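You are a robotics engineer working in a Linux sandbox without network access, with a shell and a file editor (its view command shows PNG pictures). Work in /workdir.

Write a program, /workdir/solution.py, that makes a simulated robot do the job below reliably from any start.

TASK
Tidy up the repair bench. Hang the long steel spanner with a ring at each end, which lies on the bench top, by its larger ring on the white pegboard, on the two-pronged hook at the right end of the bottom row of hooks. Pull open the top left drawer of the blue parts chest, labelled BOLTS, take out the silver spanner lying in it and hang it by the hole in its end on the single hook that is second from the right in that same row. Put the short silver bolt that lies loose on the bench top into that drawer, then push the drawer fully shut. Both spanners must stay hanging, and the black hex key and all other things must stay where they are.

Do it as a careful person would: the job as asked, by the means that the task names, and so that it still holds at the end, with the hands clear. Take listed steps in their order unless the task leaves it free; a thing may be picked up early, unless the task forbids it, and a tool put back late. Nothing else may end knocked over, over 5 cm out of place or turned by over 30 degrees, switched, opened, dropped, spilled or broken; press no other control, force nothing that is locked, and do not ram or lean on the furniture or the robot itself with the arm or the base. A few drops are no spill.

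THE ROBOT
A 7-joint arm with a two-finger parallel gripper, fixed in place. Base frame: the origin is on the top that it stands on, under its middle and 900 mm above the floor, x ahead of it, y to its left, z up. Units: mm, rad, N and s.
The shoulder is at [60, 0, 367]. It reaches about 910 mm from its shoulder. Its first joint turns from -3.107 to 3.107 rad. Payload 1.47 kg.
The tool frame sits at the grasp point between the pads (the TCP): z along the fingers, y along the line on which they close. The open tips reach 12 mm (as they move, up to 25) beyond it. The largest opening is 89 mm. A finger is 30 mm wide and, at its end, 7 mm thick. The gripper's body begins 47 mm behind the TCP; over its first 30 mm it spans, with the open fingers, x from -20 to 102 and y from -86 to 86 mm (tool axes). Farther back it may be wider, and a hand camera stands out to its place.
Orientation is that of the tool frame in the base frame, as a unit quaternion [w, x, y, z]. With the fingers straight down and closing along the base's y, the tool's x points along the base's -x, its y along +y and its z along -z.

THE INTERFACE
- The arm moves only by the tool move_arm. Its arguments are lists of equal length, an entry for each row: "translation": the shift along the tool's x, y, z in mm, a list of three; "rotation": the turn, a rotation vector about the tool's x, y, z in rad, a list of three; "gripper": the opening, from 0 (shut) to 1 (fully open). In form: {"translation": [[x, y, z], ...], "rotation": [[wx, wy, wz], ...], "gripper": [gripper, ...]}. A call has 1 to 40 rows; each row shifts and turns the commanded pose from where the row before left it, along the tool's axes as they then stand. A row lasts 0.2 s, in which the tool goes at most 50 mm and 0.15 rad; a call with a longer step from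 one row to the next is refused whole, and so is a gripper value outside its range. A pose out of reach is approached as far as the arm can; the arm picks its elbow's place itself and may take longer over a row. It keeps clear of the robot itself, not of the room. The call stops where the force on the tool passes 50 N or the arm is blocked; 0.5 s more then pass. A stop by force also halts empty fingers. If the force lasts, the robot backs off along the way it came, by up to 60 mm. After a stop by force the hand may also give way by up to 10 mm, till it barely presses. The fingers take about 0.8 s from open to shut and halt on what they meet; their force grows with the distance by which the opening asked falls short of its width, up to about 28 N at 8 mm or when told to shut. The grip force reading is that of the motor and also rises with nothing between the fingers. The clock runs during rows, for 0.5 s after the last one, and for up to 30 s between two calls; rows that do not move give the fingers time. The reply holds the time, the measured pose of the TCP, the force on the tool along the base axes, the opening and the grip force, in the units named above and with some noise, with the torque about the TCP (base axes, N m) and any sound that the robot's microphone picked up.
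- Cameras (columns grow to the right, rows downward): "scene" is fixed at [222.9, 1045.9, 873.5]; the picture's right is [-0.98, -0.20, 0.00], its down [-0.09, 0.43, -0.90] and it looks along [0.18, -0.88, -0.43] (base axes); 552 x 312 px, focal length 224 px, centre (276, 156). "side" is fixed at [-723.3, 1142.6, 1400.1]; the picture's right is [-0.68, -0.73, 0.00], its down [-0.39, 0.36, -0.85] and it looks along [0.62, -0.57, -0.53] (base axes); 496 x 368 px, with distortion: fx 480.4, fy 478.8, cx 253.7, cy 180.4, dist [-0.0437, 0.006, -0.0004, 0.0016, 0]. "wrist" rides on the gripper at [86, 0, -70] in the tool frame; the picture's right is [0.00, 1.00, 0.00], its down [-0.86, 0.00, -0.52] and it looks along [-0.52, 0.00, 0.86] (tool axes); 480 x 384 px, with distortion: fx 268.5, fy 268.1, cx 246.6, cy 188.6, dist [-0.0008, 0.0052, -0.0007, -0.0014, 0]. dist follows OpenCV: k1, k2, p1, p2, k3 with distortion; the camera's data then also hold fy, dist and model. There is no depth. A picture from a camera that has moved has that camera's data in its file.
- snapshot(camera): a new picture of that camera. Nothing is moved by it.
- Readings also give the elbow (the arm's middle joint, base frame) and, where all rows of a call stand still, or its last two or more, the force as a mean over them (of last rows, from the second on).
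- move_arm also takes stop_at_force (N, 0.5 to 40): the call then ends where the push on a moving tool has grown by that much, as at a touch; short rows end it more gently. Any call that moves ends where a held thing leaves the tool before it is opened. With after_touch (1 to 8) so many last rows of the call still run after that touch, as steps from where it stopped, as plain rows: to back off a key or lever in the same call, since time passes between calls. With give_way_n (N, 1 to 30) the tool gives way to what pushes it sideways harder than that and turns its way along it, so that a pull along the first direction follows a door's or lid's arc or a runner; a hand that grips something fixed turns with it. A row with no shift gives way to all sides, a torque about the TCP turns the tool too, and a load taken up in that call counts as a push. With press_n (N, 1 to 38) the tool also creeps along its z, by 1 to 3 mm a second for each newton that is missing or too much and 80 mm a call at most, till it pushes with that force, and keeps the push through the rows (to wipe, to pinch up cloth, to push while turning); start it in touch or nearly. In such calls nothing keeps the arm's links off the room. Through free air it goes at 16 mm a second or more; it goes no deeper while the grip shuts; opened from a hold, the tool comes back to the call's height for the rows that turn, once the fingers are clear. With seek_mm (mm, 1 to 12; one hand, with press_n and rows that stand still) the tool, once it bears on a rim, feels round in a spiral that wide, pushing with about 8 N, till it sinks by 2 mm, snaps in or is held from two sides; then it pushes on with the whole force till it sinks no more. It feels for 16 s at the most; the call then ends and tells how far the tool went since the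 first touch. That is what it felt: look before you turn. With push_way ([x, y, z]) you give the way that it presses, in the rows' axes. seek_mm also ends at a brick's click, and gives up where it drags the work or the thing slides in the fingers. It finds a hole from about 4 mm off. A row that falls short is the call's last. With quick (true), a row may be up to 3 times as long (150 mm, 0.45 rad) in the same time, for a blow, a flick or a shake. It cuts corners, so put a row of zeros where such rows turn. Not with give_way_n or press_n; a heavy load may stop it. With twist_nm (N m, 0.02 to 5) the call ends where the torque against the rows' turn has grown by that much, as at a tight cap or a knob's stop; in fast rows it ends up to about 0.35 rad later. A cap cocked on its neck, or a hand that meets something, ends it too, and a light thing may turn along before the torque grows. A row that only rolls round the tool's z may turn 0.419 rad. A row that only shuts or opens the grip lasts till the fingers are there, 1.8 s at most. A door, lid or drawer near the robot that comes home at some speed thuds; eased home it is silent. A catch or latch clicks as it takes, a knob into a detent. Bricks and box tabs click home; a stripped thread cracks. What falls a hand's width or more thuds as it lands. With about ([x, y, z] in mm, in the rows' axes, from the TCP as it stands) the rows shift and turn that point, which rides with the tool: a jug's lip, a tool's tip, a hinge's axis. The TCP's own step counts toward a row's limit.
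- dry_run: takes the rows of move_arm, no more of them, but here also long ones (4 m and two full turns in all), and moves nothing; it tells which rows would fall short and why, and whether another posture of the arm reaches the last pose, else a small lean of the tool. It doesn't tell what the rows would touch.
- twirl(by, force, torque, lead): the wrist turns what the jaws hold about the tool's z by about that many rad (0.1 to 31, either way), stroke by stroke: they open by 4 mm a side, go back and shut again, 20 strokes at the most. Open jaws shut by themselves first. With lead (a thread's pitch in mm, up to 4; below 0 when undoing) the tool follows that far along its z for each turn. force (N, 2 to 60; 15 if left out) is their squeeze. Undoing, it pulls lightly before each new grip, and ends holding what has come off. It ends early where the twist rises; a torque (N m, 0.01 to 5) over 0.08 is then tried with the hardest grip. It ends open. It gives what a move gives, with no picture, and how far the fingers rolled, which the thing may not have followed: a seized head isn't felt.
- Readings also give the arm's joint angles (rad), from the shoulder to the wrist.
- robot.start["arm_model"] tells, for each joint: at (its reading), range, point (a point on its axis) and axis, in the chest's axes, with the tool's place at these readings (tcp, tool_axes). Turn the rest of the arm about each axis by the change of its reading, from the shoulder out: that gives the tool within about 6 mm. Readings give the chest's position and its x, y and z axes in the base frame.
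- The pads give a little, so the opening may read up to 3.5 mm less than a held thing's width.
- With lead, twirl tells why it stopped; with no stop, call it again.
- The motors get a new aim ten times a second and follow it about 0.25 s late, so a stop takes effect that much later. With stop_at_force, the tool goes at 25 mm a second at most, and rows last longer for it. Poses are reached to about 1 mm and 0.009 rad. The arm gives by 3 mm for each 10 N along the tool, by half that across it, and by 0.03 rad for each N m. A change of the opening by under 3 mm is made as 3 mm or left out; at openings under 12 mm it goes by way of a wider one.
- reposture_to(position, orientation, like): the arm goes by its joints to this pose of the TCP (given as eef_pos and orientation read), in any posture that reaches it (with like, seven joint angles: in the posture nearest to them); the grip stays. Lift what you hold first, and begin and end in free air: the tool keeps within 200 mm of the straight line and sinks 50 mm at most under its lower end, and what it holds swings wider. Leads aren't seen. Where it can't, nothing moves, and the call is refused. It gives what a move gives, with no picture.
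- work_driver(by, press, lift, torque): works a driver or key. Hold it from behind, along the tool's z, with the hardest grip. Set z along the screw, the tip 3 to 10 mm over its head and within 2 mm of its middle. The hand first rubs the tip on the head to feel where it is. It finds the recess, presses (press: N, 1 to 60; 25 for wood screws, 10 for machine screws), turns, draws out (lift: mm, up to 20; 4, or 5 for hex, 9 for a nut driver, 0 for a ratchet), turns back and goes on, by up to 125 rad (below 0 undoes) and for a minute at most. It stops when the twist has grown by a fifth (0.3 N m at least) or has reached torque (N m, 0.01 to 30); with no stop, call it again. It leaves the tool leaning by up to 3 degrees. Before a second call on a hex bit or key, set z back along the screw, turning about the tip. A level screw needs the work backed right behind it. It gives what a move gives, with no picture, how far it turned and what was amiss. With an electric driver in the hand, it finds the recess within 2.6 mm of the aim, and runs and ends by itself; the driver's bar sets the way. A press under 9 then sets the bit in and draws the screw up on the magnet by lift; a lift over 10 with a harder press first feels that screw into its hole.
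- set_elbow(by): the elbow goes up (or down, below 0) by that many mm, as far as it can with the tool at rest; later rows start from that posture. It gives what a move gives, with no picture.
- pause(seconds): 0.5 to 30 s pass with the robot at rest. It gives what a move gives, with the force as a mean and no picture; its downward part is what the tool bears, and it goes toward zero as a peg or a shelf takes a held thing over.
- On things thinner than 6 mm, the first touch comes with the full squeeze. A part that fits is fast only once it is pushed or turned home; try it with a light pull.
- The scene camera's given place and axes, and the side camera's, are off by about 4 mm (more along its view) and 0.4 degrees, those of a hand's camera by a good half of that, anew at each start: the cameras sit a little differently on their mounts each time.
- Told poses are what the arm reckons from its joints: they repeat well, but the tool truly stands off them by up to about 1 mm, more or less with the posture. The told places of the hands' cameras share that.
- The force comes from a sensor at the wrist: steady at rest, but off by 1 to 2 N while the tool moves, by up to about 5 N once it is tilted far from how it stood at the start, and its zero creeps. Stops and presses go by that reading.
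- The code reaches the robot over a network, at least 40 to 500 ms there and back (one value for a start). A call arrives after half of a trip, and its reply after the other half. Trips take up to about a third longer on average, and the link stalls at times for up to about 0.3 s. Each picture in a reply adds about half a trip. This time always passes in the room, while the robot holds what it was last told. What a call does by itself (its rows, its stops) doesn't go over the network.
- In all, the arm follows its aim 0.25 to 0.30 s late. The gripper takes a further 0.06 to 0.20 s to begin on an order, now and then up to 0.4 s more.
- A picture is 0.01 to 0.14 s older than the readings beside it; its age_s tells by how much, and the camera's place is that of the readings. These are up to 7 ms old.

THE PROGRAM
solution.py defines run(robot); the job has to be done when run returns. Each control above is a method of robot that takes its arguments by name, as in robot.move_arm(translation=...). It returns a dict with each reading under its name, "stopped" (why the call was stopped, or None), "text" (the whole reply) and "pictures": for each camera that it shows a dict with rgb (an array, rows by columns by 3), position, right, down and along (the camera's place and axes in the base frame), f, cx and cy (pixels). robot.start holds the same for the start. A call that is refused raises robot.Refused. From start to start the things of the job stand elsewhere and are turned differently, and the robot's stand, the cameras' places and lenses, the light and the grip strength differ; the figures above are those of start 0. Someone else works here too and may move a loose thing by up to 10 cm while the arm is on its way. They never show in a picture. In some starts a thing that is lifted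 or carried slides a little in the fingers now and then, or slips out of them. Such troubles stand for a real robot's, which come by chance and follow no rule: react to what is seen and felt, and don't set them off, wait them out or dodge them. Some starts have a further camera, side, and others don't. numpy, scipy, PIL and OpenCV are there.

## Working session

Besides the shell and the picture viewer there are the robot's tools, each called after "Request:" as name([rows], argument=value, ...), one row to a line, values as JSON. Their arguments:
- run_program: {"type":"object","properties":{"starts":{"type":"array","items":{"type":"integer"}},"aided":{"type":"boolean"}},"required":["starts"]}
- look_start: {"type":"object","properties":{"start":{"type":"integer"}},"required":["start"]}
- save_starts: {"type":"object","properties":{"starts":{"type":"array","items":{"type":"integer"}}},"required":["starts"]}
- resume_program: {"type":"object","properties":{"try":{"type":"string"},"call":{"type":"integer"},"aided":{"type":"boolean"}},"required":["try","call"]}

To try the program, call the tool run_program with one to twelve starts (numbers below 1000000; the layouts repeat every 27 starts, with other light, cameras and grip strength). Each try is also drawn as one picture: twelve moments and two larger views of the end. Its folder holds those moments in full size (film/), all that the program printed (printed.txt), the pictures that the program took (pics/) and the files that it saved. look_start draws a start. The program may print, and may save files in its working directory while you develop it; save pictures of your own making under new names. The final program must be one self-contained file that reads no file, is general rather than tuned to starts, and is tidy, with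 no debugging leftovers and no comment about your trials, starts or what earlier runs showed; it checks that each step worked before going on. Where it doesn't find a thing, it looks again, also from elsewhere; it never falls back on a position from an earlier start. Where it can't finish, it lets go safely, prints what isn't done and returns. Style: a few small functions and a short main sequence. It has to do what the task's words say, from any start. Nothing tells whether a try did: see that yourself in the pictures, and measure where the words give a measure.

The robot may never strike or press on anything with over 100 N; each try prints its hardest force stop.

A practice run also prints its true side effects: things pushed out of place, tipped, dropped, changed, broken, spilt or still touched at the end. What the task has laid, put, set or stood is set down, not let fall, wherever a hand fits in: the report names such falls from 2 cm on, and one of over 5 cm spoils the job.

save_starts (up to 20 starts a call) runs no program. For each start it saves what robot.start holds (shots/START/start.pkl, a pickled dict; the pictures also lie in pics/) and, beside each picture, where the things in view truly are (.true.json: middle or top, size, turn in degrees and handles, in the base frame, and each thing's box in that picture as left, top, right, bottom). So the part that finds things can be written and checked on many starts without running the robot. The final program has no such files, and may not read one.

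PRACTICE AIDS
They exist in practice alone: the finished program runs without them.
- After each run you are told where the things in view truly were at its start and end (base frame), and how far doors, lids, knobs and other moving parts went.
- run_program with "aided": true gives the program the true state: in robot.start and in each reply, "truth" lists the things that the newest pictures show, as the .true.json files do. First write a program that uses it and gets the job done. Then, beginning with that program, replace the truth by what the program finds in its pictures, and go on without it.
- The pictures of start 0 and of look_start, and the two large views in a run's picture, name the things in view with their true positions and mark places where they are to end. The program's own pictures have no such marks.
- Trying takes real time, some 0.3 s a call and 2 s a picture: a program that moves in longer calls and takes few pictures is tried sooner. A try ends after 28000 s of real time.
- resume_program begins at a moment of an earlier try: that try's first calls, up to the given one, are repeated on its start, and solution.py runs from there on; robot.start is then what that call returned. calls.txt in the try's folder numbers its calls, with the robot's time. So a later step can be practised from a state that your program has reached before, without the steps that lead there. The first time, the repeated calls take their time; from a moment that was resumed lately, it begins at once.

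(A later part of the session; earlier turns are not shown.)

```bash
cd /workdir && cat dev/p_task.py; cat dev/z_log.py
```

```text
# ---------------------------------------------------------------- finding, taking and setting down

# Places to look from: the point looked at, the camera's distance, and the surface that is searched.
OVER_BENCH = [((-113, -150, 0), 480, BENCH_TOP), ((-60, -260, 0), 380, BENCH_TOP), ((-60, -70, 0), 380, BENCH_TOP),
              ((-400, -130, 0), 480, BENCH_TOP), ((220, -170, 0), 420, BENCH_TOP)]
OVER_CHEST = [((150, 50, 358), 300, CHEST_TOP)]
OVER_DRAWER = [((104, -75, 278), 260, DRAWER_FLOOR), ((104, -45, 278), 290, DRAWER_FLOOR)]


def look_at(bot, point, distance):
    """Bring the hand's camera over a point, with the fingers out of its way."""
    tools = [frame(point, 0.36 * way - UP, way) for way in map(heading, np.radians(range(0, 360, 45)))]
    bot.travel([[moved(tool, -tool[:3, :3] @ ((86, 0, -70) + distance * unit((-0.38, 0, 0.92))))] for tool in tools])
    if not bot.thing and bot.opening < 80:
        bot.grip(89)


def find_bench(bot):
    """Set the robot's frame to that of the parts chest."""
    pictures = list(bot.robot.start["pictures"].values())

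    def fit(origin, spread, trials):
        bot.origin, score = refine([View(picture, np.eye(4)) for picture in pictures], chest_outline, origin, spread, trials)
        return score > 0.22

    for _ in range(3):
        if fit(locate_bench(pictures), (150, 45, 0, 0, 0, 0.13), 8000):
            bot.go(moved(bot.pose, IN * min(0, -60 - bot.pose[1, 3])))
            look_at(bot, *OVER_BENCH[0][:2])
            pictures.append(bot.picture())
            if fit(bot.origin, (25, 25, 0, 0, 0, 0.07), 3000):
                return
        else:
            bot.move(moved(bot.pose, 30 * bot.pose[:3, 0]), force=5)
            pictures.append(bot.picture())
    raise Failed("the bench and the parts chest were not found")


def search(bot, thing, lookouts, misses=()):
    """Where the thing lies, and a view of it; `misses` are poses at which a closer look did not show it."""
    for point, distance, surface in lookouts:
        with contextlib.suppress(Failed):
            look_at(bot, point, distance)
        view = bot.view()
        for rough, likeness in candidates(view, thing, surface, 4):
            if surface is BENCH_TOP and (likeness < 0.8 or box_distance(place(rough, thing.middle), ROOM[1:3]) < -25):
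                continue
            for pose, score in either_way(view, thing, rough, 7):
                if score - 0.15 * sum(apart(pose, miss) < 15 for miss in misses) > 0.45:
                    return pose, view
    raise Failed(f"the {thing.name} was not found")


def head_for(bot, grips):
    """Bring the hand over the best of the grips that the arm can carry out, and return that one."""
    return grips[bot.travel([[backed(g.tool, 130), g.tool, *g.onward] for g in grips], [3 * g.merit for g in grips])]


def straddle(bot, thing, pose, grips):
    """Bring the open fingers down beside the thing, looking on the way. Return the grip used, or None if it has moved."""
    grip = head_for(bot, grips)
    offset = np.linalg.inv(pose) @ grip.tool
    seen, score = either_way(bot.view(), thing, pose, 6)[0]
    if score < 0.5 or seen[:3, 0] @ pose[:3, 0] < 0:
        return None
    bot.way_out = [backed(seen @ offset, 130)]
    bot.grip(grip.opening)
    bot.go(backed(seen @ offset, 110), backed(seen @ offset, 35), step=15, force=8)
    if not grip.stroke:
        seen, score = fit_thing(bot.view(), thing, seen, 4)
    if score < 0.35:
        return None
    tool = seen @ offset
    if bot.touch(tool, tool[:3, 2], 4) < -4:
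        raise Failed(f"a finger landed on something beside the {thing.name}")
    bot.move(moved(bot.pose, 0.9 * UP))
    return grip


def pick_up(bot, thing, lookouts, lean=0):
    """Find the thing, take it by its sides and lift it clear. A bolt that is in the drawer is left there."""
    misses = []
    for _ in range(8):
        pose, view = search(bot, thing, lookouts, misses)
        if in_drawer(pose) and thing is BOLT:
            return
        boxes = bot.boxes[1:] if pose[2, 3] < CHEST[2] else ROOM[2:]
        grips = drawer_grips(thing, pose, lean) if in_drawer(pose) else open_grips(thing, pose, lean, view, bot.origin, boxes)
        grip = grips and straddle(bot, thing, pose, grips)
        if not grip:
            misses.append(pose)
        elif grip.stroke:
            bot.move(*sweep(bot.pose, grip), force=10, opening=grip.width)
            bot.way_out = [backed(bot.pose, 130)]
            bot.grip(bot.opening + 5)
        else:
            bot.grip(0)
            if abs(bot.opening - grip.width) > 4.5:
                bot.grip(grip.opening)
                raise Failed(f"the fingers missed the {thing.name}")
            bot.thing = thing
            bot.held = bot.taken = np.linalg.inv(grip.tool) @ pose
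            if grip.onward:
                bot.way_out = way_out_of_drawer(thing, bot.held, bot.pose)
            return bot.back_out()
        bot.back_out()
    raise Failed(f"the {thing.name} could not be taken")


def set_down(bot, spots, boxes):
    """Lower what the hand holds till it rests at one of the spots (a point and a yaw), and let it go."""
    thing, hold = bot.thing, np.linalg.inv(bot.held)
    grips = roomy([Grip(0, thing.lying(*spot) @ hold, round(bot.opening) + 12) for spot in spots], boxes, 3, 12)
    grip = head_for(bot, grips)
    bot.way_out = [backed(grip.tool, 130)]
    if bot.touch(grip.tool, grip.tool[:3, 2], 4) < -18:
        raise Failed(f"the {thing.name} met something on its way down")
    bot.release(grip.opening)
    bot.back_out()


# ---------------------------------------------------------------- hanging

def upright(position, pitch=0, swing=0, tilt=0):
    """A spanner with its ring at the top. The ring's axis is raised by `pitch`; the shank is swung to the right round
    that axis and then lowered by `tilt`."""
    pose = frame(position, UP * np.sin(pitch) - IN * np.cos(pitch), UP)
    pose[:3, :3] = pose[:3, :3] @ Rotation.from_euler("ZY", (swing, -tilt)).as_matrix()
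    return pose


def threading(hook, bend, side, swing, tilt):
    """The poses that take a ring down over the tip of the prong on that side, round its bend and along it."""
    bend, steep, swing = bend + 1.25 * side * hook.spread * RIGHT, np.arctan2(TIP[2], -TIP[1]), side * swing
    return [upright(bend + 1.7 * TIP, steep, swing, tilt), upright(bend + 0.35 * TIP, steep, swing, tilt),
            upright(bend + (0, 0.7, 1.2), 0.6, swing), upright(bend + 5 * PRONG, 0.3, swing),
            upright(bend + 6 * PRONG, 0.25), upright(bend + hook.depth * PRONG, 0.06)]


def stations(hook, side, swing, aside):
    """A pose low in front of the pegboard, then the poses from which the hook is looked at on both sides of the ring."""
    middle = upright(hook.bend + TIP - 55 * IN, 0, side * swing)
    return [upright(hook.bend - (side * aside, 120, 240), 1.1, side * swing)] + [
        middle @ moved(np.eye(4), (15, way * (50 + hook.spread), 0)) for way in (side, -side)]


def carrying(bot, poses, step):
    """The tool poses that take the held spanner through the poses, in steps of `step` mm at its ring."""
    poses = [bot.pose @ bot.held, *poses]
    return [pose @ np.linalg.inv(bot.held) for a, b in zip(poses, poses[1:]) for pose in between(a, b, step, step / 70)]


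def see_hold(bot):
    """See how the spanner sits in the fingers, in which it may have slid or tipped; return that view."""
    picture, fits = bot.picture(), []
    between_pads = bot.taken @ moved(np.eye(4), -bot.taken[0, 3] * RIGHT)
    for along, tipped in itertools.product(np.arange(bot.taken[0, 3], 20, -16), (0.05, 0.9)):
        pieces = bot.thing.pieces + along * RIGHT
        pose, score = refine([View(picture, bot.tool)], lambda *_: pieces[pieces[:, 0, 0] > 16], between_pads,
                             (10, 1.5, 1, 0.04, tipped, 0.04))
        fits.append((score - 0.2 * tipped, pose @ moved(np.eye(4), along * RIGHT)))
    score, held = max(fits, key=lambda fit: fit[0])
    if score < 0.35:
        raise Failed(f"the {bot.thing.name} does not show in the fingers as it should")
    bot.held = held
    return View(picture, bot.origin)


def see_hook(views, hook, bend, near):
    spread = (near, near, min(near, 6), 0, 0, 0.02)
    pose, score = refine(views, functools.partial(hook_outline, hook=hook), moved(np.eye(4), bend), spread, 3000)
    if score < 0.33:
        raise Failed("the hook does not show")
    return pose[:3, 3]


def aim_at_hook(bot, hook):
    """Look at the hook and the held ring from both sides, then from over the tip; return the ring's way onto the hook."""
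    side = np.sign(np.linalg.inv(bot.origin)[0, 3] - hook.bend[0])
    ways = sorted(itertools.product((0, 0.5, 0.95, -0.5), hook.tilts, (0, 150)), key=lambda way: abs(way[0]) + 10 * way[1])
    options = [stations(hook, side, swing, aside) + threading(hook, hook.bend, side, swing, tilt) for swing, tilt, aside in ways]
    *way, aside = ways[bot.travel(options @ np.linalg.inv(bot.held), [-10 * abs(way[0]) - 100 * way[1] for way in ways])]
    views = []
    for station in stations(hook, side, way[0], aside)[1:]:
        bot.go(station @ np.linalg.inv(bot.held), step=20)
        views.append(see_hold(bot))
    bend = see_hook(views, hook, hook.bend, 14)
    over = threading(hook, bend, side, *way)[0]
    bot.way_out = carrying(bot, [moved(over, -40 * IN)], 8)[::-1]
    bot.go(*carrying(bot, [moved(over, -40 * IN), over], 8))
    views.append(see_hold(bot))
    return threading(hook, see_hook(views, hook, bend, 3), side, *way)


def lower_onto_hook(bot, thing, path):
    """Thread the ring on, lower it till the hook bears it, and let it go."""
    bot.way_out = path[::-1] + bot.way_out
    if not bot.move(*path, force=4) or apart(bot.pose, path[-1]) > 4:
        raise Failed(f"the {thing.name} caught on the hook")
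    if bot.move(moved(bot.pose, -UP * (thing.hole + 4)), step=1, force=3):
        raise Failed(f"the hook does not bear the {thing.name}")
    bot.release(36)


def hangs(bot, thing, ring, tool):
    """Whether the spanner shows, from one of a few places in front of that tool pose, on the prong that has `ring`."""
    for side in (0, 40, -40):
        bot.go(moved(tool, (side, -110, 0)), opening=89)
        expected = upright(ring - UP * (thing.hole - 2))
        if refine([bot.view()], lambda *_: thing.pieces, expected, (6, 6, 30, 0.25, 0.1, 0.1), 3000)[1] > 0.35:
            return True
    return False


def hang(bot, thing, hook, lookouts):
    """Hang a spanner by its ring. For a far hook it is taken with the hand leaning back, which gains reach."""
    if not bot.thing:
        far = np.linalg.norm(place(bot.origin, hook.bend) - bot.arm.points[0]) > 680
        pick_up(bot, thing, lookouts, -0.42 if far else 0)
    poses = aim_at_hook(bot, hook)
    path = carrying(bot, poses, 2)
    try:
        lower_onto_hook(bot, thing, path)
    except Failed as trouble:
        if bot.thing:
            raise
        print(f"Trouble: {trouble}")
    bot.way_out = [moved(bot.pose, -60 * IN)]
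    bot.back_out()
    if not hangs(bot, thing, poses[-1][:3, 3], path[-1]):
        raise Failed(f"the {thing.name} does not show on its hook")


# ---------------------------------------------------------------- the drawer

def knob_grip(out):
    """The tool pose that holds the knob, slantwise from above, when the drawer is so far out."""
    return frame(KNOB + (0, -8.5 - out, 6), IN * np.sin(0.7) - UP * np.cos(0.7), -IN)


def see_drawer(bot):
    """See how far the drawer is out. While it is shut, the chest's corner shows and gives the chest's place closely."""
    start = bot.pose
    for side, near in ((0, 20), (-40, 20), (40, 20), (0, TRAVEL)):
        bot.go(moved(start, side * RIGHT), opening=89)
        picture = bot.picture()
        if bot.drawer < 10:
            origin, score = refine([View(picture, np.eye(4))], corner_outline, bot.origin, (12, 12, 3, 0, 0, 0.03), 3000)
            if score < 0.45:
                continue
            bot.origin = origin
        pose, score = refine([View(picture, bot.origin)], drawer_outline, moved(np.eye(4), -bot.drawer * IN), (3, near, 0, 0, 0, 0))
        if score > 0.3 and -4 < -pose[1, 3] < TRAVEL + 8:
            bot.drawer = -pose[1, 3]
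            return
    raise Failed("the drawer's front does not show")


def slide_drawer(bot, goal):
    """Take the knob, and pull or push the drawer to the end of its travel."""
    bot.travel([[backed(knob_grip(bot.drawer), 100), knob_grip(bot.drawer), knob_grip(goal), backed(knob_grip(goal), 100)]],
               boxes=ROOM)
    see_drawer(bot)
    grip, way = knob_grip(bot.drawer), -IN if goal else IN
    bot.go(backed(grip, 35), opening=45)
    bot.way_out = [backed(grip, 100)]
    bot.move(grip, step=10, force=8)
    bot.grip(0)
    end, home = moved(bot.pose, (bot.drawer - goal) * IN), False
    for beyond, step, force in ((-8, 15, 38), (14, 2, 12), (14, 2, 25), (14, 2, 38)):
        if abs(bot.opening - KNOB_WIDTH) < 4 and not home:
            stopped = not bot.move(moved(end, beyond * way), step=step, force=force)
            bot.drawer = goal + (end - bot.pose)[1, 3]
            home = stopped and (bot.pose - end)[:3, 3] @ way > -3
    bot.way_out = [backed(bot.pose, 100)]
    bot.grip(45)
    bot.back_out()
    see_drawer(bot)
    if not home or abs(bot.drawer - goal) > 5:
        raise Failed(f"the drawer is {bot.drawer:.0f} mm out")


def stow_bolt(bot):
    if not bot.thing:
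        pick_up(bot, BOLT, OVER_BENCH + OVER_DRAWER + OVER_CHEST)
    if bot.thing:
        points = DRAWER_MOUTH + np.outer((0, -12, 12), IN)
        set_down(bot, itertools.product(points, np.radians(range(0, 360, 30))), DRAWER_WALLS)
    search(bot, BOLT, OVER_DRAWER)


# ---------------------------------------------------------------- the job

def put_aside(bot):
    """Lay what the hand holds on the widest bare patch of the bench."""
    look_at(bot, *OVER_BENCH[0][:2])
    view, xs, ys = bot.view(), np.arange(-400, 200, 4.0), np.arange(-380, 60, 4.0)
    rgb = flat_map(view, cv2.GaussianBlur(view.rgb, (0, 0), 1), 0, xs, ys)
    tint, points = rgb / (rgb.sum(-1, keepdims=True) + 30), np.dstack(np.meshgrid(xs, ys, [0]))
    wood = np.abs(tint - np.median(tint[tint[..., 0] > 0.4], axis=0)).sum(-1) < 0.1
    free = ndimage.distance_transform_edt(np.pad(wood & (box_distance(points + KNOB * UP, bot.boxes) > 0), 1))[1:-1, 1:-1]
    point = points.reshape(-1, 3)[free.argmax()]
    set_down(bot, [(point, yaw) for yaw in np.radians(range(0, 360, 30))], bot.boxes[1:])


def recover(bot, afresh):
    """Get back to free air, without the thing if that holds the hand back; to begin `afresh`, also empty the hand."""
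    with contextlib.suppress(Failed, bot.robot.Refused):
        try:
            bot.back_out()
        except Failed:
            bot.release(bot.opening + 12)
            bot.way_out = [backed(bot.pose, 100)]
            bot.back_out()
        if afresh and bot.thing:
            put_aside(bot)


def persist(bot, step):
    """Try a step several times, now and then with a new grip; tell whether it worked."""
    for attempt in range(1, 10):
        try:
            step()
            return True
        except (Failed, bot.robot.Refused) as trouble:
            print(f"Trouble: {trouble}")
        recover(bot, afresh=attempt % 3 == 0)
    return False


def run(robot):
    bot = Bot(robot)
    steps = {"find the bench": lambda: find_bench(bot),
             "hang the ring spanner": lambda: hang(bot, RING_SPANNER, DOUBLE_HOOK, OVER_BENCH + OVER_CHEST),
             "open the drawer": lambda: slide_drawer(bot, TRAVEL),
             "hang the silver spanner": lambda: hang(bot, SILVER_SPANNER, SINGLE_HOOK, OVER_DRAWER + OVER_CHEST + OVER_BENCH),
             "put the bolt into the drawer": lambda: stow_bolt(bot),
             "shut the drawer": lambda: slide_drawer(bot, 0)}
    for number, step in enumerate(steps.values()):
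        if not persist(bot, step):
            print("Not done: " + "; ".join(list(steps)[number:]))
            return
    print("The bench is tidy.")


# ======== development only
import pickle, sys, time
np.set_printoptions(precision=1, suppress=True, linewidth=200)
_S = {"views": [], "fits": [], "calls": [], "holds": []}
def LOG(*a):
    with open("dbg.txt", "a") as f: print(*a, file=f)
def _who(d=2):
    f = sys._getframe(d); names = []
    while f and len(names) < 3:
        if f.f_code.co_name not in ("w", "<lambda>", "persist", "run", "_run", "<listcomp>", "picture", "view", "fit_thing", "either_way", "_see_hold"): names.append(f.f_code.co_name)
        f = f.f_back
    return "<".join(names[:2])
def _pp(T): return f"{T[:3,3]} yaw {np.degrees(yaw_of(T)):.1f}"
_refine = refine
def refine(views, outline, pose, spread, trials=1500):
    P, s = _refine(views, outline, pose, spread, trials)
    D = np.linalg.inv(pose) @ P
    LOG(f"   FIT#{len(_S['fits'])}", _who(), f"score {s:.2f}", "at", _pp(P), "d", D[:3, 3], np.degrees(Rotation.from_matrix(D[:3, :3]).as_rotvec()))
    _S["fits"].append((_who(), s, [(np.uint8(v.rgb), v.project(place(P, outline(v, pose)))) for v in views[-3:]]))
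    return P, s
_cand = candidates
def candidates(view, thing, surface, count):
    c = _cand(view, thing, surface, count)
    LOG("   CAND", thing.name, *[f"| {_pp(p)} {s:.2f}" for p, s in c[:3]])
    return c
class _R:
    def __init__(s, r): s.r, s.start, s.Refused, s.n, s.bot = r, r.start, r.Refused, 0, None
    def __getattr__(s, name):
        def w(**k):
            try: r = getattr(s.r, name)(**k)
            except s.Refused as e:
                LOG("REFUSED", name, str(e)[:150], np.round(k.get("like", 0), 2).tolist()); raise
            s.n += 1; b = s.bot
            if name == "snapshot":
                _S["views"].append((s.n, _who(), b.origin, b.tool, b.lens, r))
                for t in r.get("truth", []):
                    if t["name"] in ("19 mm ring spanner", "spanner", "axle bolt"):
                        LOG("     truth", t["name"], place(np.linalg.inv(b.origin), t["centre"]), round(t["yaw"] - np.degrees(yaw_of(b.origin))), t.get("tilt"))
                return r
            _S['calls'].append((s.n, name, _who(), k, {a: v for a, v in r.items() if a not in ('pictures', 'truth')}, b.origin, b.drawer, b.thing and b.thing.name, b.held))
            extra = [f"{a}: {str(v)[:90]}" for a, v in r.items() if "reach" in a or "sound" in a or "heard" in a]
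            q = np.round(r["joint angles"], 1).tolist()
            LOG(s.n, f"{r['time_s']:.0f}s", _who(), len(k["translation"]) if name == "move_arm" else "R", place(np.linalg.inv(b.origin), r["eef_pos"]),
                "F", b.origin[:3, :3].T @ r["contact_force"], "op", r["opening"], r["finger_force"], q if name != "move_arm" else "", (r["stopped"] or "")[:75], *extra)
            return r
        return w
_see_hold = see_hold
def see_hold(bot):
    v = _see_hold(bot); r = _S["views"][-1][5]
    t = [t for t in r.get("truth", []) if t["name"] == {"ring spanner": "19 mm ring spanner", "silver spanner": "spanner"}[bot.thing.name]]
    mid = place(bot.tool @ bot.held, bot.thing.middle)
    LOG("   HOLD ring in tool", bot.held[:3, 3], "pitch %.1f" % np.degrees(np.arcsin(bot.held[2, 0])), *[f"true-believed (tool) {bot.tool[:3, :3].T @ (x['centre'] - mid)}" for x in t])
    return v
_init = Bot.__init__
def _i(self, robot):
    robot.bot = self; _init(self, robot)
Bot.__init__ = _i
_print = print
def print(*a, **k):
    _print(*a, **k)
    if "file" not in k: LOG("PRINT", *a)
_run = run
def run(robot):
    r = _R(robot)
    try: _run(r)
    finally:
        pickle.dump(_S, open("log.pkl", "wb")); LOG("cpu", time.process_time())
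```

```bash
cd /workdir && ls; ls -d */013* 2>/dev/null; ls tries 2>/dev/null | tail -20; cat dev/rep.py
```

```text
build.sh
dev
final.py
mont.py
pics
runs
shots
solution.py
start0
summ.py
v
runs/013_start0
runs/013_start1
runs/013_start11
runs/013_start12
runs/013_start20
runs/013_start21
runs/013_start4
runs/013_start9
"""short report of a run: rep.py 010_start0 [all]"""
import sys,re,glob
for run in sorted(glob.glob('/workdir/runs/'+sys.argv[1])):
    print('==',run.split('/')[-1]); L=open(run+'/dbg.txt').read().splitlines(); n='0'; out=[]
    for l in L:
        m=re.match(r'(\d+) \d+s',l)
        if m: n=m.group(1)
        m=re.match(r'\s+FIT#(\d+) (\w+)<\S* score (\S+)',l)
        if m: out.append(f"{ {'__init__':'i','fit':'B','search':'S','straddle':'s','see_hold':'h','see_hook':'K','hangs':'H','see_drawer':'D'}.get(m.group(2),m.group(2))}{m.group(3).replace('0.','.')}")
        if l.startswith(('PRINT','REFUSED')): out.append(f'\n  [{n}] {l[:110]}\n ')
        if 'reach' in l or ('stopped' in l and 'as much as was asked' not in l and 'force on the tool changed' not in l): out.append('\n  '+l[:230]+'\n ')
    print(' ',*out,L[-1])
```

```bash
cd /workdir && ls runs/013_start21 runs/013_start21/film; cut -c1-210 runs/013_start21/dbg.txt | sed -n 1,110p
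```

```text
runs/013_start21:
calls.txt
dbg.txt
film
film.png
log.pkl
pics
printed.txt
solution.py

runs/013_start21/film:
00_0s.png
01_30s.png
02_50s.png
03_80s.png
04_107s.png
05_132s.png
06_170s.png
07_210s.png
08_270s.png
09_345s.png
10_412s.png
11_489s.png
   FIT#0 __init__<_i score 1.36 at [-0.1  0.3  1.8] yaw 0.5 d [-0.1  0.3  1.8] [0.  0.  0.5]
   FIT#1 fit<find_bench score 0.53 at [430.4 -36.7   0. ] yaw -44.9 d [12.1  2.6  0. ] [0.  0.  0.1]
1 6s move<go 3 [  7.7 -60.2 590.2] F [-0.3 -0.3  0.5] op 88.7 0.1  
2 10s move<follow 11 [ -88.2 -125.7  384.1] F [-0.1 -0.8  0.3] op 88.7 0.0  
     truth 19 mm ring spanner [ -30.9 -199.1    3. ] 0 90
     truth axle bolt [-107.9 -187.     9. ] 24 0
   FIT#2 fit<find_bench score 0.44 at [430.9 -36.5   0. ] yaw -44.9 d [0.1 0.5 0. ] [ 0.  0. -0.]
4 16s move<follow 6 [ -87.9 -124.8  384.2] F [-0.6 -0.6  0.5] op 88.7 0.0  
     truth 19 mm ring spanner [ -30.9 -199.6    3. ] 0 90
     truth axle bolt [-107.9 -187.5    9. ] 24 0
   CAND ring spanner | [ -33.7 -279.5    3. ] yaw -91.2 1.30 | [ -32.3 -280.4    3. ] yaw 170.1 0.56 | [163.2  16.2   3. ] yaw 172.6 0.52
   FIT#3 search<pick_up score 0.66 at [ -31.9 -280.9    3. ] yaw -89.9 d [1.4 1.9 0. ] [0.  0.  1.3]
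   FIT#4 search<pick_up score 0.63 at [ -32.2 -120.1    3. ] yaw 91.2 d [0.4 2.  0. ] [0.  0.  2.4]
6 24s follow<travel R [ -56.5 -151.6  335.3] F [-0.2 -0.8  0.2] op 88.7 0.1 [1.1, -1.2, -1.0, 2.4, -0.7, 2.0, -1.6] 
7 26s follow<travel R [ -36.  -179.9  288.1] F [-0.3 -0.3  0.5] op 88.7 0.0 [1.0, -1.3, -1.1, 2.5, -0.8, 1.9, -0.8] 
8 28s follow<travel R [ -25.4 -206.4  244.1] F [-0.1 -0.7  0.2] op 88.7 0.0 [0.9, -1.3, -1.2, 2.6, -1.0, 1.8, -0.0] 
9 30s follow<travel R [ -23.2 -227.7  204. ] F [-0.4 -0.6  0.2] op 88.7 0.1 [0.7, -1.4, -1.3, 2.6, -1.1, 1.7, 0.8] 
10 33s follow<travel R [ -27.9 -229.2  174. ] F [-0.4 -0.5 -0.1] op 88.7 0.1 [0.6, -1.4, -1.3, 2.8, -1.3, 1.7, 1.7] 
11 35s follow<travel R [ -32.  -218.7  156.1] F [0.1 0.1 0. ] op 88.7 0.1 [0.5, -1.5, -1.4, 2.9, -1.4, 1.6, 2.6] 
     truth 19 mm ring spanner [ -30.9 -199.6    3. ] 0 90
     truth axle bolt [-107.9 -187.5    9. ] 24 0
   FIT#5 straddle<pick_up score 0.70 at [ -30.2 -279.2    3. ] yaw -90.2 d [-1.7  1.7  0. ] [ 0.   0.  -0.3]
   FIT#6 straddle<pick_up score 0.68 at [ -30.4 -120.9    3. ] yaw 90.3 d [ 1.  -1.7  0. ] [0.  0.  0.2]
13 38s grip<straddle 1 [ -32.  -218.9  156.1] F [-0.1 -0.1 -0.2] op 32.5 0.0  
14 44s move<go 9 [ -29.9 -217.7   60.2] F [ 0.1  0.1 -0.2] op 32.5 0.0  
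     truth 19 mm ring spanner [ -30.9 -199.6    3. ] 0 90
     truth axle bolt [-107.9 -187.5    9. ] 24 0
   FIT#7 straddle<pick_up score 0.70 at [ -30.3 -278.6    3. ] yaw -90.3 d [-0.7 -0.1  0. ] [ 0.   0.  -0.1]
16 47s move<touch 3 [ -29.8 -216.4   32.2] F [-0.1 -0.1 -0.2] op 32.5 0.1  
17 50s move<touch 17 [ -29.5 -216.2   25.2] F [-0.6 -0.2  0.6] op 32.5 0.0  stopped in row 10: the force on the tool changed by as much as was asked; t
18 52s move<straddle 2 [ -29.6 -216.2   26.6] F [-0.9 -0.4  0.1] op 32.5 0.1  
19 53s grip<pick_up 1 [ -29.8 -216.2   26.5] F [-1.  -0.6 -0.2] op 12.1 22.7  
20 60s move<go 10 [ -29.6 -216.9  155.1] F [ 0.3 -0.1 -1.5] op 12.1 23.2  
21 64s follow<travel R [ -10.8 -245.4  219.2] F [-0.1 -0.6 -1.2] op 12.1 23.1 [0.4, -1.2, -1.2, 2.7, -1.0, 1.4, 1.6] 
22 67s follow<travel R [   9.1 -230.9  304.5] F [-0.2 -0.4 -1.7] op 12.1 23.2 [0.3, -1.0, -1.0, 2.5, -0.6, 1.4, 0.7] 
23 69s follow<travel R [  27.6 -172.   394.3] F [-0.3 -0.4 -2.2] op 12.1 23.1 [0.3, -0.9, -0.8, 2.4, -0.3, 1.3, -0.2] 
24 71s follow<travel R [ 36.7 -73.5 474.8] F [-0.4  0.3 -2.2] op 12.1 22.9 [0.2, -0.7, -0.6, 2.2, 0.1, 1.3, -1.1] 
25 75s move<go 14 [ 97.2  26.2 693. ] F [-0.2 -0.1 -2.1] op 12.1 22.7  
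     truth 19 mm ring spanner [ 98.8  51.3 670. ] 180 1
     truth axle bolt [-107.9 -187.5    9. ] 24 0
   FIT#8 see_hold<see_hold score 1.03 at [-3.7  0.3 23.5] yaw -0.2 d [-3.7 -0.3 -1. ] [-2.1 -1.9  0.2]
   FIT#9 see_hold<see_hold score 1.02 at [-3.7  0.3 23.6] yaw -0.2 d [-3.7 -0.3 -1.1] [-1.1 -2.   0.1]
   FIT#10 see_hold<see_hold score 1.02 at [12.2  0.9 21.3] yaw -1.0 d [12.2 -0.9  1.2] [-2.5  0.8  1.1]
   FIT#11 see_hold<see_hold score 1.02 at [12.2  0.8 21.4] yaw -1.0 d [12.2 -0.8  1.2] [-2.4  0.8  1. ]
   FIT#12 see_hold<see_hold score 0.17 at [-5.4 -1.9 23. ] yaw -2.7 d [-5.4  1.9 -0.4] [ 1.1 -0.7  2.7]
   FIT#13 see_hold<see_hold score 0.22 at [ 1.  -0.5 23.8] yaw -3.1 d [ 1.   0.5 -1.3] [ 1.1 56.1  1.5]
   HOLD ring in tool [58.3  0.1 21.5] pitch -1.9 true-believed (tool) [-1.8  1.3  0.9]
27 80s move<go 8 [-23.2  24.8 697.1] F [ 0.2  0.5 -1.7] op 12.1 22.4  
     truth 19 mm ring spanner [-22.1  49.3 674. ] 182 1
     truth axle bolt [-107.9 -187.5    9. ] 24 0
   FIT#14 see_hold<see_hold score 1.14 at [-3.3  0.2 23.5] yaw 0.1 d [-3.3 -0.2 -1. ] [-0.7 -1.4 -0.1]
   FIT#15 see_hold<see_hold score 1.14 at [-3.3  0.1 22.8] yaw 0.1 d [-3.3 -0.1 -0.2] [-0.6 -0.7 -0.1]
   FIT#16 see_hold<see_hold score 1.14 at [12.7  0.7 21.4] yaw -0.8 d [12.7 -0.7  1.1] [-2.8  1.1  0.8]
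   FIT#17 see_hold<see_hold score 1.14 at [12.7 -0.5 21.4] yaw 1.2 d [12.7  0.5  1.1] [ 0.9  1.1 -1.2]
   FIT#18 see_hold<see_hold score 0.09 at [-5.4  1.4 21.4] yaw -1.8 d [-5.4 -1.4  1.1] [3.  1.  1.8]
   FIT#19 see_hold<see_hold score 0.45 at [-0.1 -1.4 21.7] yaw -3.6 d [-0.1  1.4  0.9] [ -1.1 -47.5   2.3]
   HOLD ring in tool [58.7  0.1 22.3] pitch 1.1 true-believed (tool) [-1.5  0.7  4.4]
   FIT#20 see_hook<aim_at_hook score 0.54 at [ 36.2 113.5 723.9] yaw 0.1 d [-0.8  2.2  1.5] [0.  0.  0.1]
29 86s move<go 14 [ 22.5  45.1 727. ] F [-0.4  0.  -2.3] op 12.1 23.1  
     truth 19 mm ring spanner [ 23.1  49.2 694. ] 181 42
     truth axle bolt [-107.9 -187.5    9. ] 24 0
   FIT#21 see_hold<see_hold score 0.88 at [-3.6  0.1 22.3] yaw 0.1 d [-3.6 -0.1  0.2] [-1.5  0.  -0.1]
   FIT#22 see_hold<see_hold score 0.88 at [-3.4 -0.4 23.3] yaw 0.6 d [-3.4  0.4 -0.8] [-0.1 -1.4 -0.6]
   FIT#23 see_hold<see_hold score 0.91 at [12.5 -0.8 21.3] yaw 1.4 d [12.5  0.8  1.3] [-0.   1.5 -1.4]
   FIT#24 see_hold<see_hold score 0.71 at [ 9.4 -0.1 21.5] yaw 0.5 d [9.4 0.1 1. ] [ 2.8 21.3 -1. ]
   FIT#25 see_hold<see_hold score 0.04 at [-0.6 -1.9 22.9] yaw -2.7 d [-0.6  1.9 -0.4] [ 0.3 -2.8  2.8]
   FIT#26 see_hold<see_hold score 0.31 at [12.8 -0.5 23.8] yaw -3.0 d [12.8  0.5 -1.3] [ -2.2 -50.2   1.2]
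   HOLD ring in tool [58.4  0.3 22.4] pitch 1.5 true-believed (tool) [-0.3  3.7  5.1]
   FIT#27 see_hook<aim_at_hook score 0.51 at [ 36.2 113.7 724.1] yaw -0.2 d [0.  0.1 0.1] [ 0.   0.  -0.2]
31 90s move<lower_onto_hook 40 [ 23.9  44.6 727.7] F [-0.6  0.1 -0.7] op 0.0 18.3  stopped in row 3: the held thing left the tool; the commanded pose is now t heard: thud
PRINT Trouble: the ring spanner slipped out of the fingers
32 94s move<go 6 [ 23.8 -15.5 727.8] F [-0.5  0.4 -1.2] op 0.0 19.3   heard: thud
33 96s move<go 7 [ 23.6   4.1 665.2] F [ 0.1  0.5 -0.4] op 88.7 0.1  
     truth 19 mm ring spanner [ -93.1 -213.7    3. ] 10 90
     truth axle bolt [-174.3  -63.     6. ] 5 119
   FIT#28 hangs<hang score 0.12 at [ 16.5 107.  707.8] yaw -17.4 d [-4.9  6.  31.7] [ 6.6 -0.6 -1.7]
35 99s move<go 2 [ 63.2   4.5 664.6] F [ 0.2  0.5 -0.4] op 88.7 0.0  
     truth 19 mm ring spanner [ -93.1 -213.7    3. ] 10 90
     truth axle bolt [-174.3  -63.     6. ] 5 119
   FIT#29 hangs<hang score 0.13 at [ 27.4 154.  706. ] yaw -142.4 d [ -6.8  -4.9 -15.3] [13.4 -1.1  1.9]
37 102s move<go 3 [-16.4   4.2 664.7] F [ 0.8  0.3 -0.7] op 88.7 0.1  
     truth 19 mm ring spanner [ -93.1 -213.7    3. ] 10 90
     truth axle bolt [-174.3  -63.     6. ] 5 119
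   FIT#30 hangs<hang score 0.11 at [ 14.8 100.9 711.1] yaw 144.5 d [-1.6  7.7 37.8] [-9.4  4.4  7.4]
PRINT Trouble: the ring spanner does not show on its hook
39 107s move<follow 6 [-55.  -31.2 540.3] F [-0.4 -0.2 -0.9] op 88.7 0.0  
40 109s follow<travel R [ -88.6 -174.9  384.1] F [-0.4 -0.3 -0.5] op 88.7 0.1 [0.2, -1.1, -0.7, 2.5, -0.2, 1.6, -1.7] 
     truth 19 mm ring spanner [ -93.1 -213.7    3. ] 10 90
     truth axle bolt [-174.3  -63.     6. ] 5 119
   CAND ring spanner | [-107.3 -136.     3. ] yaw 101.1 1.28 | [167.2  18.2   3. ] yaw 172.6 0.48 | [-272.8 -186.4    3. ] yaw 135.6 0.47
   FIT#31 search<pick_up score 0.66 at [-106.4 -130.5    3. ] yaw 100.4 d [ 5.2 -1.9  0. ] [ 0.   0.  -0.7]
   FIT#32 search<pick_up score 0.66 at [ -78.  -288.6    3. ] yaw -79.9 d [-3.6 -0.6  0. ] [ 0.  0. -1.]
42 118s follow<travel R [ -79.2 -224.1  312.1] F [-0.4 -0.7 -0.8] op 88.7 0.1 [0.2, -1.2, -0.8, 2.6, -0.5, 1.6, -0.7] 
43 120s follow<travel R [ -80.9 -250.6  246.3] F [-0.4 -0.1  0.1] op 88.7 0.0 [0.2, -1.3, -1.0, 2.8, -0.8, 1.6, 0.3] 
44 123s follow<travel R [ -85.4 -251.2  191.8] F [-0.3 -0.8 -0.3] op 88.7 0.1 [0.2, -1.4, -1.2, 2.9, -1.1, 1.6, 1.3] 
45 125s follow<travel R [ -89.3 -227.3  156.1] F [-0.2 -0.2  0.1] op 88.7 0.0 [0.2, -1.5, -1.3, 3.1, -1.3, 1.5, 2.3] 
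     truth 19 mm ring spanner [ -93.1 -213.7    3. ] 10 90
     truth axle bolt [-174.3  -63.     6. ] 5 119
   FIT#33 straddle<pick_up score 0.68 at [ -78.5 -293.     3. ] yaw -80.3 d [ 4.3 -1.3  0. ] [ 0.   0.  -0.4]
   FIT#34 straddle<pick_up score 0.70 at [-106.8 -135.8    3. ] yaw 100.2 d [-3.5  1.7  0. ] [0.  0.  0.1]
47 130s move<follow 6 [ -62.8 -215.1  263.6] F [ 0.1 -0.6  0.4] op 88.7 0.0  
48 131s follow<travel R [-137.5 -125.1  384.8] F [-0.6 -0.7  0.4] op 88.7 0.1 [0.7, -1.1, -0.2, 2.6, -0.5, 1.8, 2.2] 
     truth 19 mm ring spanner [ -93.1 -213.7    3. ] 10 90
     truth axle bolt [-174.3  -63.     6. ] 5 119
   CAND ring spanner | [-107.3 -138.     3. ] yaw 101.1 1.33 | [ -78.4 -294.     3. ] yaw 22.2 0.48 | [277.2  12.8   3. ] yaw 4.9 0.46
   FIT#35 search<pick_up score 0.65 at [-105.4 -133.2    3. ] yaw 100.0 d [ 4.3 -2.8  0. ] [ 0.   0.  -1.1]
   FIT#36 search<pick_up score 0.64 at [ -77.9 -290.7    3. ] yaw -80.2 d [-3.5 -0.5  0. ] [ 0.   0.  -1.3]
50 140s follow<travel R [ -63.6 -226.5  267. ] F [-0.3 -0.4  0.7] op 88.7 0.0 [0.4, -1.3, -0.8, 2.8, -0.9, 1.6, 2.2] 
51 142s follow<travel R [ -88.1 -229.5  155.3] F [-0.5 -0.6  0.1] op 88.7 0.1 [0.2, -1.5, -1.3, 3.1, -1.3, 1.5, 2.3] 
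     truth 19 mm ring spanner [ -93.1 -213.7    3. ] 10 90
```

```bash
cd /workdir && ls runs | tr '\n' ' '; echo; grep -H "left the tool" runs/*/dbg.txt 2>/dev/null | cut -c1-200; grep -l "left the tool" runs/*/calls.txt; grep -H "slip" runs/*/printed.txt | cut -c1-160
```

```text
003_start1 004_start1 004_start20 005_start4 006_start26 007_start2 007_start4 007_start5 007_start9 008_start12 008_start13 008_start15 008_start17 008_start18 008_start19 008_start21 008_start22 008_start23 008_start24 008_start26 009_start0 010_start0 010_start1 011_start0 011_start1 011_start3 011_start4 012_start0 012_start2 012_start3 012_start4 013_start0 013_start1 013_start11 013_start12 013_start20 013_start21 013_start4 013_start9 
runs/009_start0/dbg.txt:71 174s move<back_out 13 [ 87.5 -62.7 344.2] F [-0.7 -0.1  0.1] op 0.0 20.7  stopped in row 7: the held thing left the tool; the commanded pose is now t
runs/011_start1/dbg.txt:22 52s move<back_out 8 [ -31.4 -231.6   93.1] F [-0.2 -0.2 -0.5] op 0.0 18.6  stopped in row 4: the held thing left the tool; the commanded pose is now t
runs/011_start1/dbg.txt:47 110s move<back_out 8 [  59.7 -211.8  102.8] F [ 0.1 -0.3  0.2] op 0.0 19.1  stopped in row 5: the held thing left the tool; the commanded pose is now t
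runs/011_start1/dbg.txt:71 170s move<hang 40 [ -4.7  64.7 698.4] F [0.1 0.1 0.1] op 0.0 18.4  stopped in row 21: the held thing left the tool; the commanded pose is now 
runs/012_start0/dbg.txt:16 50s follow<travel R [ -15.5 -216.2  172.9] F [-0.2  0.5 -0.1] op 0.0 22.8 [1.5, 0.1, -0.7, 2.4, 0.3, 0.8, -1.6] the held thing left the tool; the commanded pose is now the m
runs/012_start0/dbg.txt:95 262s move<go 14 [104.1 -57.9 349.4] F [-0.6 -0.  -0.1] op 0.0 21.0  stopped in row 6: the held thing left the tool; the commanded pose is now t
runs/012_start4/dbg.txt:20 51s move<go 10 [ -32.1 -218.8  113.2] F [-0.4  0.  -0.1] op 0.0 19.4  stopped in row 7: the held thing left the tool; the commanded pose is now t heard: thud
runs/012_start4/dbg.txt:35 87s move<go 10 [ -32.1 -221.2   75.6] F [ 0.1 -0.1 -0.2] op 0.0 20.4  stopped in row 4: the held thing left the tool; the commanded pose is now t
runs/012_start4/dbg.txt:95 233s move<go 14 [123.4 -63.9 339.6] F [ 0.3  0.6 -0.4] op 0.0 18.9  stopped in row 5: the held thing left the tool; the commanded pose is now t
runs/013_start1/dbg.txt:25 70s follow<travel R [  44.9 -164.4  401.5] F [-0.4 -0.1  0.2] op 0.0 19.3 [1.0, -0.8, -0.7, 2.4, -0.2, 1.3, -0.1] the held thing left the tool; the commanded pose is now the
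runs/013_start11/dbg.txt:22 66s move<go 14 [151.  -25.6 573.4] F [ 0.2  0.4 -0.4] op 0.0 22.5  stopped in row 6: the held thing left the tool; the commanded pose is now t heard: thud, thud
runs/013_start11/dbg.txt:119 314s move<lower_onto_hook 40 [-217.2   71.2  692. ] F [ 0.2  0.7 -1. ] op 0.0 22.4  stopped in row 33: the held thing left the tool; the commanded pose is now 
runs/013_start20/dbg.txt:20 57s follow<travel R [-113.6  -77.1  471.8] F [ 0.2 -0.3  0.2] op 0.0 22.7 [1.0, -0.1, -1.1, 1.7, -0.5, 1.4, 1.5] the held thing left the tool; the commanded pose is now the
runs/013_start21/dbg.txt:31 90s move<lower_onto_hook 40 [ 23.9  44.6 727.7] F [-0.6  0.1 -0.7] op 0.0 18.3  stopped in row 3: the held thing left the tool; the commanded pose is now t heard: thud
runs/009_start0/printed.txt:Trouble: the silver spanner slipped out of the fingers
runs/011_start1/printed.txt:Trouble: the ring spanner slipped out of the fingers
runs/011_start1/printed.txt:Trouble: the ring spanner slipped out of the fingers
runs/011_start1/printed.txt:Trouble: the ring spanner slipped out of the fingers
runs/011_start3/printed.txt:Trouble: the silver spanner slipped out of the fingers
runs/012_start0/printed.txt:Trouble: the ring spanner slipped out of the fingers
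runs/012_start0/printed.txt:Trouble: the silver spanner slipped out of the fingers
runs/012_start4/printed.txt:Trouble: the ring spanner slipped out of the fingers
runs/012_start4/printed.txt:Trouble: the ring spanner slipped out of the fingers
runs/012_start4/printed.txt:Trouble: the silver spanner slipped out of the fingers
runs/013_start1/printed.txt:Trouble: the ring spanner slipped out of the fingers
runs/013_start11/printed.txt:Trouble: the ring spanner slipped out of the fingers
runs/013_start11/printed.txt:Trouble: the silver spanner slipped out of the fingers
runs/013_start20/printed.txt:Trouble: the ring spanner slipped out of the fingers
runs/013_start21/printed.txt:Trouble: the ring spanner slipped out of the fingers
```

```bash
cd /workdir && head -c 1500 runs/013_start21/calls.txt; echo; cat runs/013_start21/printed.txt; echo; cat runs/013_start20/printed.txt; cut -c1-210 runs/013_start20/dbg.txt | grep -v "truth\|FIT" | sed -n 1,60p
```

```text
1 5.9 s move_arm
2 9.7 s move_arm
3 10.2 s snapshot
4 15.8 s move_arm
5 16.3 s snapshot
6 24.1 s reposture_to
7 26.1 s reposture_to
8 28.3 s reposture_to
9 30.4 s reposture_to
10 32.6 s reposture_to
11 34.8 s reposture_to
12 35.4 s snapshot
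13 38.3 s move_arm
14 43.5 s move_arm
15 43.9 s snapshot
16 47.0 s move_arm
17 50.1 s move_arm
18 51.5 s move_arm
19 53.3 s move_arm
20 59.7 s move_arm
21 64.5 s reposture_to
22 66.8 s reposture_to
23 69.0 s reposture_to
24 71.2 s reposture_to
25 75.1 s move_arm
26 75.6 s snapshot
27 79.8 s move_arm
28 80.3 s snapshot
29 86.3 s move_arm
30 86.8 s snapshot
31 90.4 s move_arm
32 94.1 s move_arm
33 96.5 s move_arm
34 97.0 s snapshot
35 99.4 s move_arm
36 99.8 s snapshot
37 102.5 s move_arm
38 102.9 s snapshot
39 106.9 s move_arm
40 108.8 s reposture_to
41 109.3 s snapshot
42 118.1 s reposture_to
43 120.4 s reposture_to
44 122.8 s reposture_to
45 125.1 s reposture_to
46 125.6 s snapshot
47 129.5 s move_arm
48 131.4 s reposture_to
49 131.8 s snapshot
50 140.2 s reposture_to
51 142.1 s reposture_to
52 142.6 s snapshot
53 146.7 s move_arm
54 149.5 s move_arm
55 150.0 s snapshot
56 158.8 s reposture_to
57 160.6 s reposture_to
58 162.5 s reposture_to
59 164.8 s move_arm
60 166.5 s reposture_to
61 167.1 s snapshot
62 170.0 s move_arm
63 175.0 s move_arm
64 175.5 s snapshot
65 178.6 s move_arm
66 181.8 s move_arm
67 183.2 s move_arm
68 184.8 s move_arm
69 191.3 s move_arm
70 197.1 s reposture_to
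71 201.0 s move_arm
72 204.9 s move_arm
73 205.4 s snap
Trouble: the ring spanner slipped out of the fingers
Trouble: the ring spanner does not show on its hook
The bench is tidy.

Trouble: the ring spanner slipped out of the fingers
Trouble: a finger landed on something beside the ring spanner
Trouble: a finger landed on something beside the ring spanner
Trouble: a finger landed on something beside the ring spanner
Trouble: a finger landed on something beside the ring spanner
Trouble: a finger landed on something beside the ring spanner
Trouble: a finger landed on something beside the ring spanner
Trouble: a finger landed on something beside the ring spanner
Trouble: a finger landed on something beside the ring spanner
Not done: hang the ring spanner; open the drawer; hang the silver spanner; put the bolt into the drawer; shut the drawer
1 6s move<go 2 [  88.6 -248.3  589.6] F [ 0.  -0.1 -0.1] op 88.8 0.1  
2 8s follow<travel R [  -5.5 -270.5  507.3] F [-0.4  0.1 -0.3] op 88.8 0.0 [0.9, -0.3, -0.7, 1.7, 0.0, 1.8, -2.3] 
3 11s follow<travel R [-113.3 -115.5  385.1] F [-0.6 -0.2 -0.4] op 88.8 0.1 [0.5, 0.2, -0.9, 1.8, 0.4, 1.5, -2.1] 
5 17s move<follow 6 [-112.5 -113.9  384.1] F [-0.4 -0.1 -0.1] op 88.8 0.0  
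   CAND ring spanner | [ -37.7 -283.5    3. ] yaw -91.2 1.36 | [ -36.3 -284.4    3. ] yaw 170.1 0.55 | [ -36.1 -283.6    3. ] yaw -17.3 0.53
7 26s follow<travel R [ -34.  -217.4  155.2] F [ 0.1 -0.2 -0.2] op 88.8 0.0 [1.4, 0.5, -1.4, 2.5, 0.8, 0.8, -2.2] 
9 28s grip<straddle 1 [ -34.2 -217.4  155.2] F [-0.3  0.   0.1] op 32.3 0.1  
10 33s move<go 8 [ -34.8 -220.7   60.9] F [ 0.2 -0.2  0.3] op 32.3 0.1  
12 36s move<touch 3 [ -36.1 -218.7   32.5] F [ 0.2 -0.1 -0.1] op 32.3 0.0  
13 38s move<touch 17 [ -36.2 -219.6   25.5] F [-0.1 -0.1  0.2] op 32.3 0.1  stopped in row 9: the force on the tool changed by as much as was asked; th
14 39s move<straddle 2 [ -36.1 -219.5   26.5] F [ 0.1 -0.  -0.1] op 32.3 0.0  
15 41s grip<pick_up 1 [ -36.1 -219.5   26.4] F [-0.  -0.1 -0.2] op 12.0 28.1  
16 47s move<go 10 [ -34.7 -219.7  155.7] F [-0.2 -0.3 -1.1] op 12.0 27.5  
17 51s follow<travel R [ -62.5 -243.7  199.3] F [-0.  -0.3 -1.1] op 12.0 27.9 [1.3, 0.3, -1.3, 2.3, 0.4, 0.9, -1.2] 
18 53s follow<travel R [ -91.2 -224.9  269. ] F [ 0.3 -0.  -1.1] op 12.0 28.0 [1.2, 0.2, -1.2, 2.1, 0.1, 1.1, -0.3] 
19 55s follow<travel R [-113.2 -165.9  360.2] F [ 0.3 -0.4 -1. ] op 12.0 27.8 [1.1, 0.1, -1.1, 1.9, -0.2, 1.3, 0.6] 
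20 57s follow<travel R [-113.6  -77.1  471.8] F [ 0.2 -0.3  0.2] op 0.0 22.7 [1.0, -0.1, -1.1, 1.7, -0.5, 1.4, 1.5] the held thing left the tool; the commanded pose is now the measured one heard: thud
PRINT Trouble: the ring spanner slipped out of the fingers
21 60s move<follow 6 [-112.7 -184.9  383.6] F [ 0.2 -0.   0.2] op 0.0 22.5  
22 62s grip<look_at 1 [-112.8 -184.6  384. ] F [0.3 0.2 0.3] op 88.8 0.0  
   CAND ring spanner | [-223.5  -89.8    3. ] yaw -143.0 1.31 | [-95.5   4.    3. ] yaw 180.0 0.49 | [-224.6  -88.7    3. ] yaw 103.6 0.47
24 70s move<follow 6 [-121.4 -181.8  327.9] F [ 0.1 -0.3 -0.1] op 88.8 0.0  
25 72s follow<travel R [-141.9 -162.5  271. ] F [-0.  -0.1  0. ] op 88.8 0.0 [0.8, 0.4, -1.0, 1.8, 0.3, 1.2, 0.1] 
26 73s follow<travel R [-167.3 -123.4  213.5] F [-0.3  0.   0.2] op 88.8 0.0 [0.7, 0.7, -1.1, 1.8, 0.6, 1.1, -0.7] 
27 75s follow<travel R [-188.6  -63.3  155.5] F [ 0.1 -0.1  0.3] op 88.8 0.1 [0.6, 0.9, -1.1, 1.8, 0.9, 1.1, -1.5] 
29 78s grip<straddle 1 [-188.3  -63.1  155.1] F [ 0.1 -0.2 -0.2] op 32.3 0.1  
30 82s move<go 9 [-186.1  -63.    60.9] F [-0.3  0.   0.4] op 32.3 0.1  
32 85s move<touch 3 [-186.4  -63.    32.7] F [-0.3  0.1 -0.1] op 32.3 0.1  
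33 87s move<touch 18 [-186.6  -62.4   30.9] F [-0.2 -0.3  0.2] op 32.3 0.3  stopped in row 6: the force on the tool changed by as much as was asked; th
PRINT Trouble: a finger landed on something beside the ring spanner
34 93s move<go 10 [-185.9  -63.8  155.5] F [-0.1 -0.6 -0.2] op 32.3 0.0  
35 96s move<follow 11 [-112.4 -116.6  384.2] F [-0.1 -0.2  0.3] op 32.3 0.0  
36 98s grip<look_at 1 [-112.7 -116.7  384. ] F [-0.7 -0.2  0.2] op 88.4 0.2  
   CAND ring spanner | [-223.5  -91.8    3. ] yaw -143.0 1.26 | [159.2  12.2   3. ] yaw 172.6 0.53 | [273.2   8.8   3. ] yaw 4.9 0.49
38 108s move<follow 11 [-186.7  -64.3  155.8] F [-0.1 -0.4  0.1] op 88.4 0.1  
40 110s grip<straddle 1 [-186.7  -64.3  155.7] F [-0.1 -0.6  0. ] op 31.5 0.1  
41 115s move<go 9 [-186.5  -63.1   60.3] F [-0.1 -0.3  0.2] op 31.5 0.0  
43 118s move<touch 3 [-186.3  -62.6   32.6] F [-0.  -0.2  0.1] op 31.5 0.0  
44 120s move<touch 18 [-187.   -62.4   30.8] F [-0.  -0.3  0.1] op 31.5 0.2  stopped in row 7: the force on the tool changed by as much as was asked; th
PRINT Trouble: a finger landed on something beside the ring spanner
45 126s move<go 10 [-185.9  -63.3  155.9] F [ 0.3 -0.4  0.1] op 31.5 0.0  
46 129s move<follow 11 [-113.7 -114.   384.8] F [-0.8 -0.2  0.3] op 31.5 0.1  
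47 131s grip<look_at 1 [-113.8 -114.3  384.6] F [-0.8 -0.2  0.5] op 88.8 0.1  
   CAND ring spanner | [-223.5  -91.8    3. ] yaw -143.0 1.26 | [159.2  12.2   3. ] yaw 172.6 0.53 | [273.2   8.8   3. ] yaw 4.9 0.47
49 140s follow<travel R [-187.7  -64.2  155.5] F [-0.1 -0.6  0.1] op 88.8 0.1 [0.6, 0.9, -1.1, 1.8, 0.9, 1.1, -1.5] 
51 142s grip<straddle 1 [-187.7  -64.1  155.6] F [-0.2 -0.1  0.2] op 31.9 0.0  
52 147s move<go 8 [-186.1  -62.8   60.8] F [-0.2 -0.5  0. ] op 31.9 0.0  
54 149s move<touch 3 [-186.5  -62.3   32.7] F [-0.2 -0.4 -0.3] op 31.9 0.0  
55 151s move<touch 18 [-186.9  -62.    30.6] F [-0.3 -0.5  1.1] op 31.9 0.0  stopped in row 5: the force on the tool changed by as much as was asked; th
PRINT Trouble: a finger landed on something beside the ring spanner
56 157s move<go 10 [-185.6  -63.   155.5] F [-0.  -0.6  0.1] op 31.9 0.1  
57 161s move<follow 11 [-113.7 -114.6  385.1] F [-0.4 -0.4  0.2] op 31.9 0.1  
58 162s grip<look_at 1 [-113.9 -114.7  384.9] F [-0.2 -0.4  0.2] op 88.8 0.0  
   CAND ring spanner | [-223.5  -91.8    3. ] yaw -143.0 1.28 | [159.2  12.2   3. ] yaw 172.6 0.51 | [273.2   8.8   3. ] yaw 4.9 0.48
60 171s follow<travel R [-186.3  -63.7  155.4] F [-0.4 -0.3  0.3] op 88.8 0.1 [0.6, 0.9, -1.1, 1.8, 1.0, 1.1, -1.5] 
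62 173s grip<straddle 1 [-186.6  -64.1  155.2] F [-0.  -0.7 -0.1] op 31.5 0.0  
63 178s move<go 9 [-187.1  -62.9   61.2] F [-0.1 -0.4  0.1] op 31.5 0.1  
65 180s move<touch 3 [-186.1  -63.1   32.5] F [ 0.1 -0.3  0.3] op 31.5 0.0  
66 182s move<touch 17 [-186.2  -62.5   30.6] F [-0.  -0.7  0.5] op 31.5 0.1  stopped in row 6: the force on the tool changed by as much as was asked; th
PRINT Trouble: a finger landed on something beside the ring spanner
```

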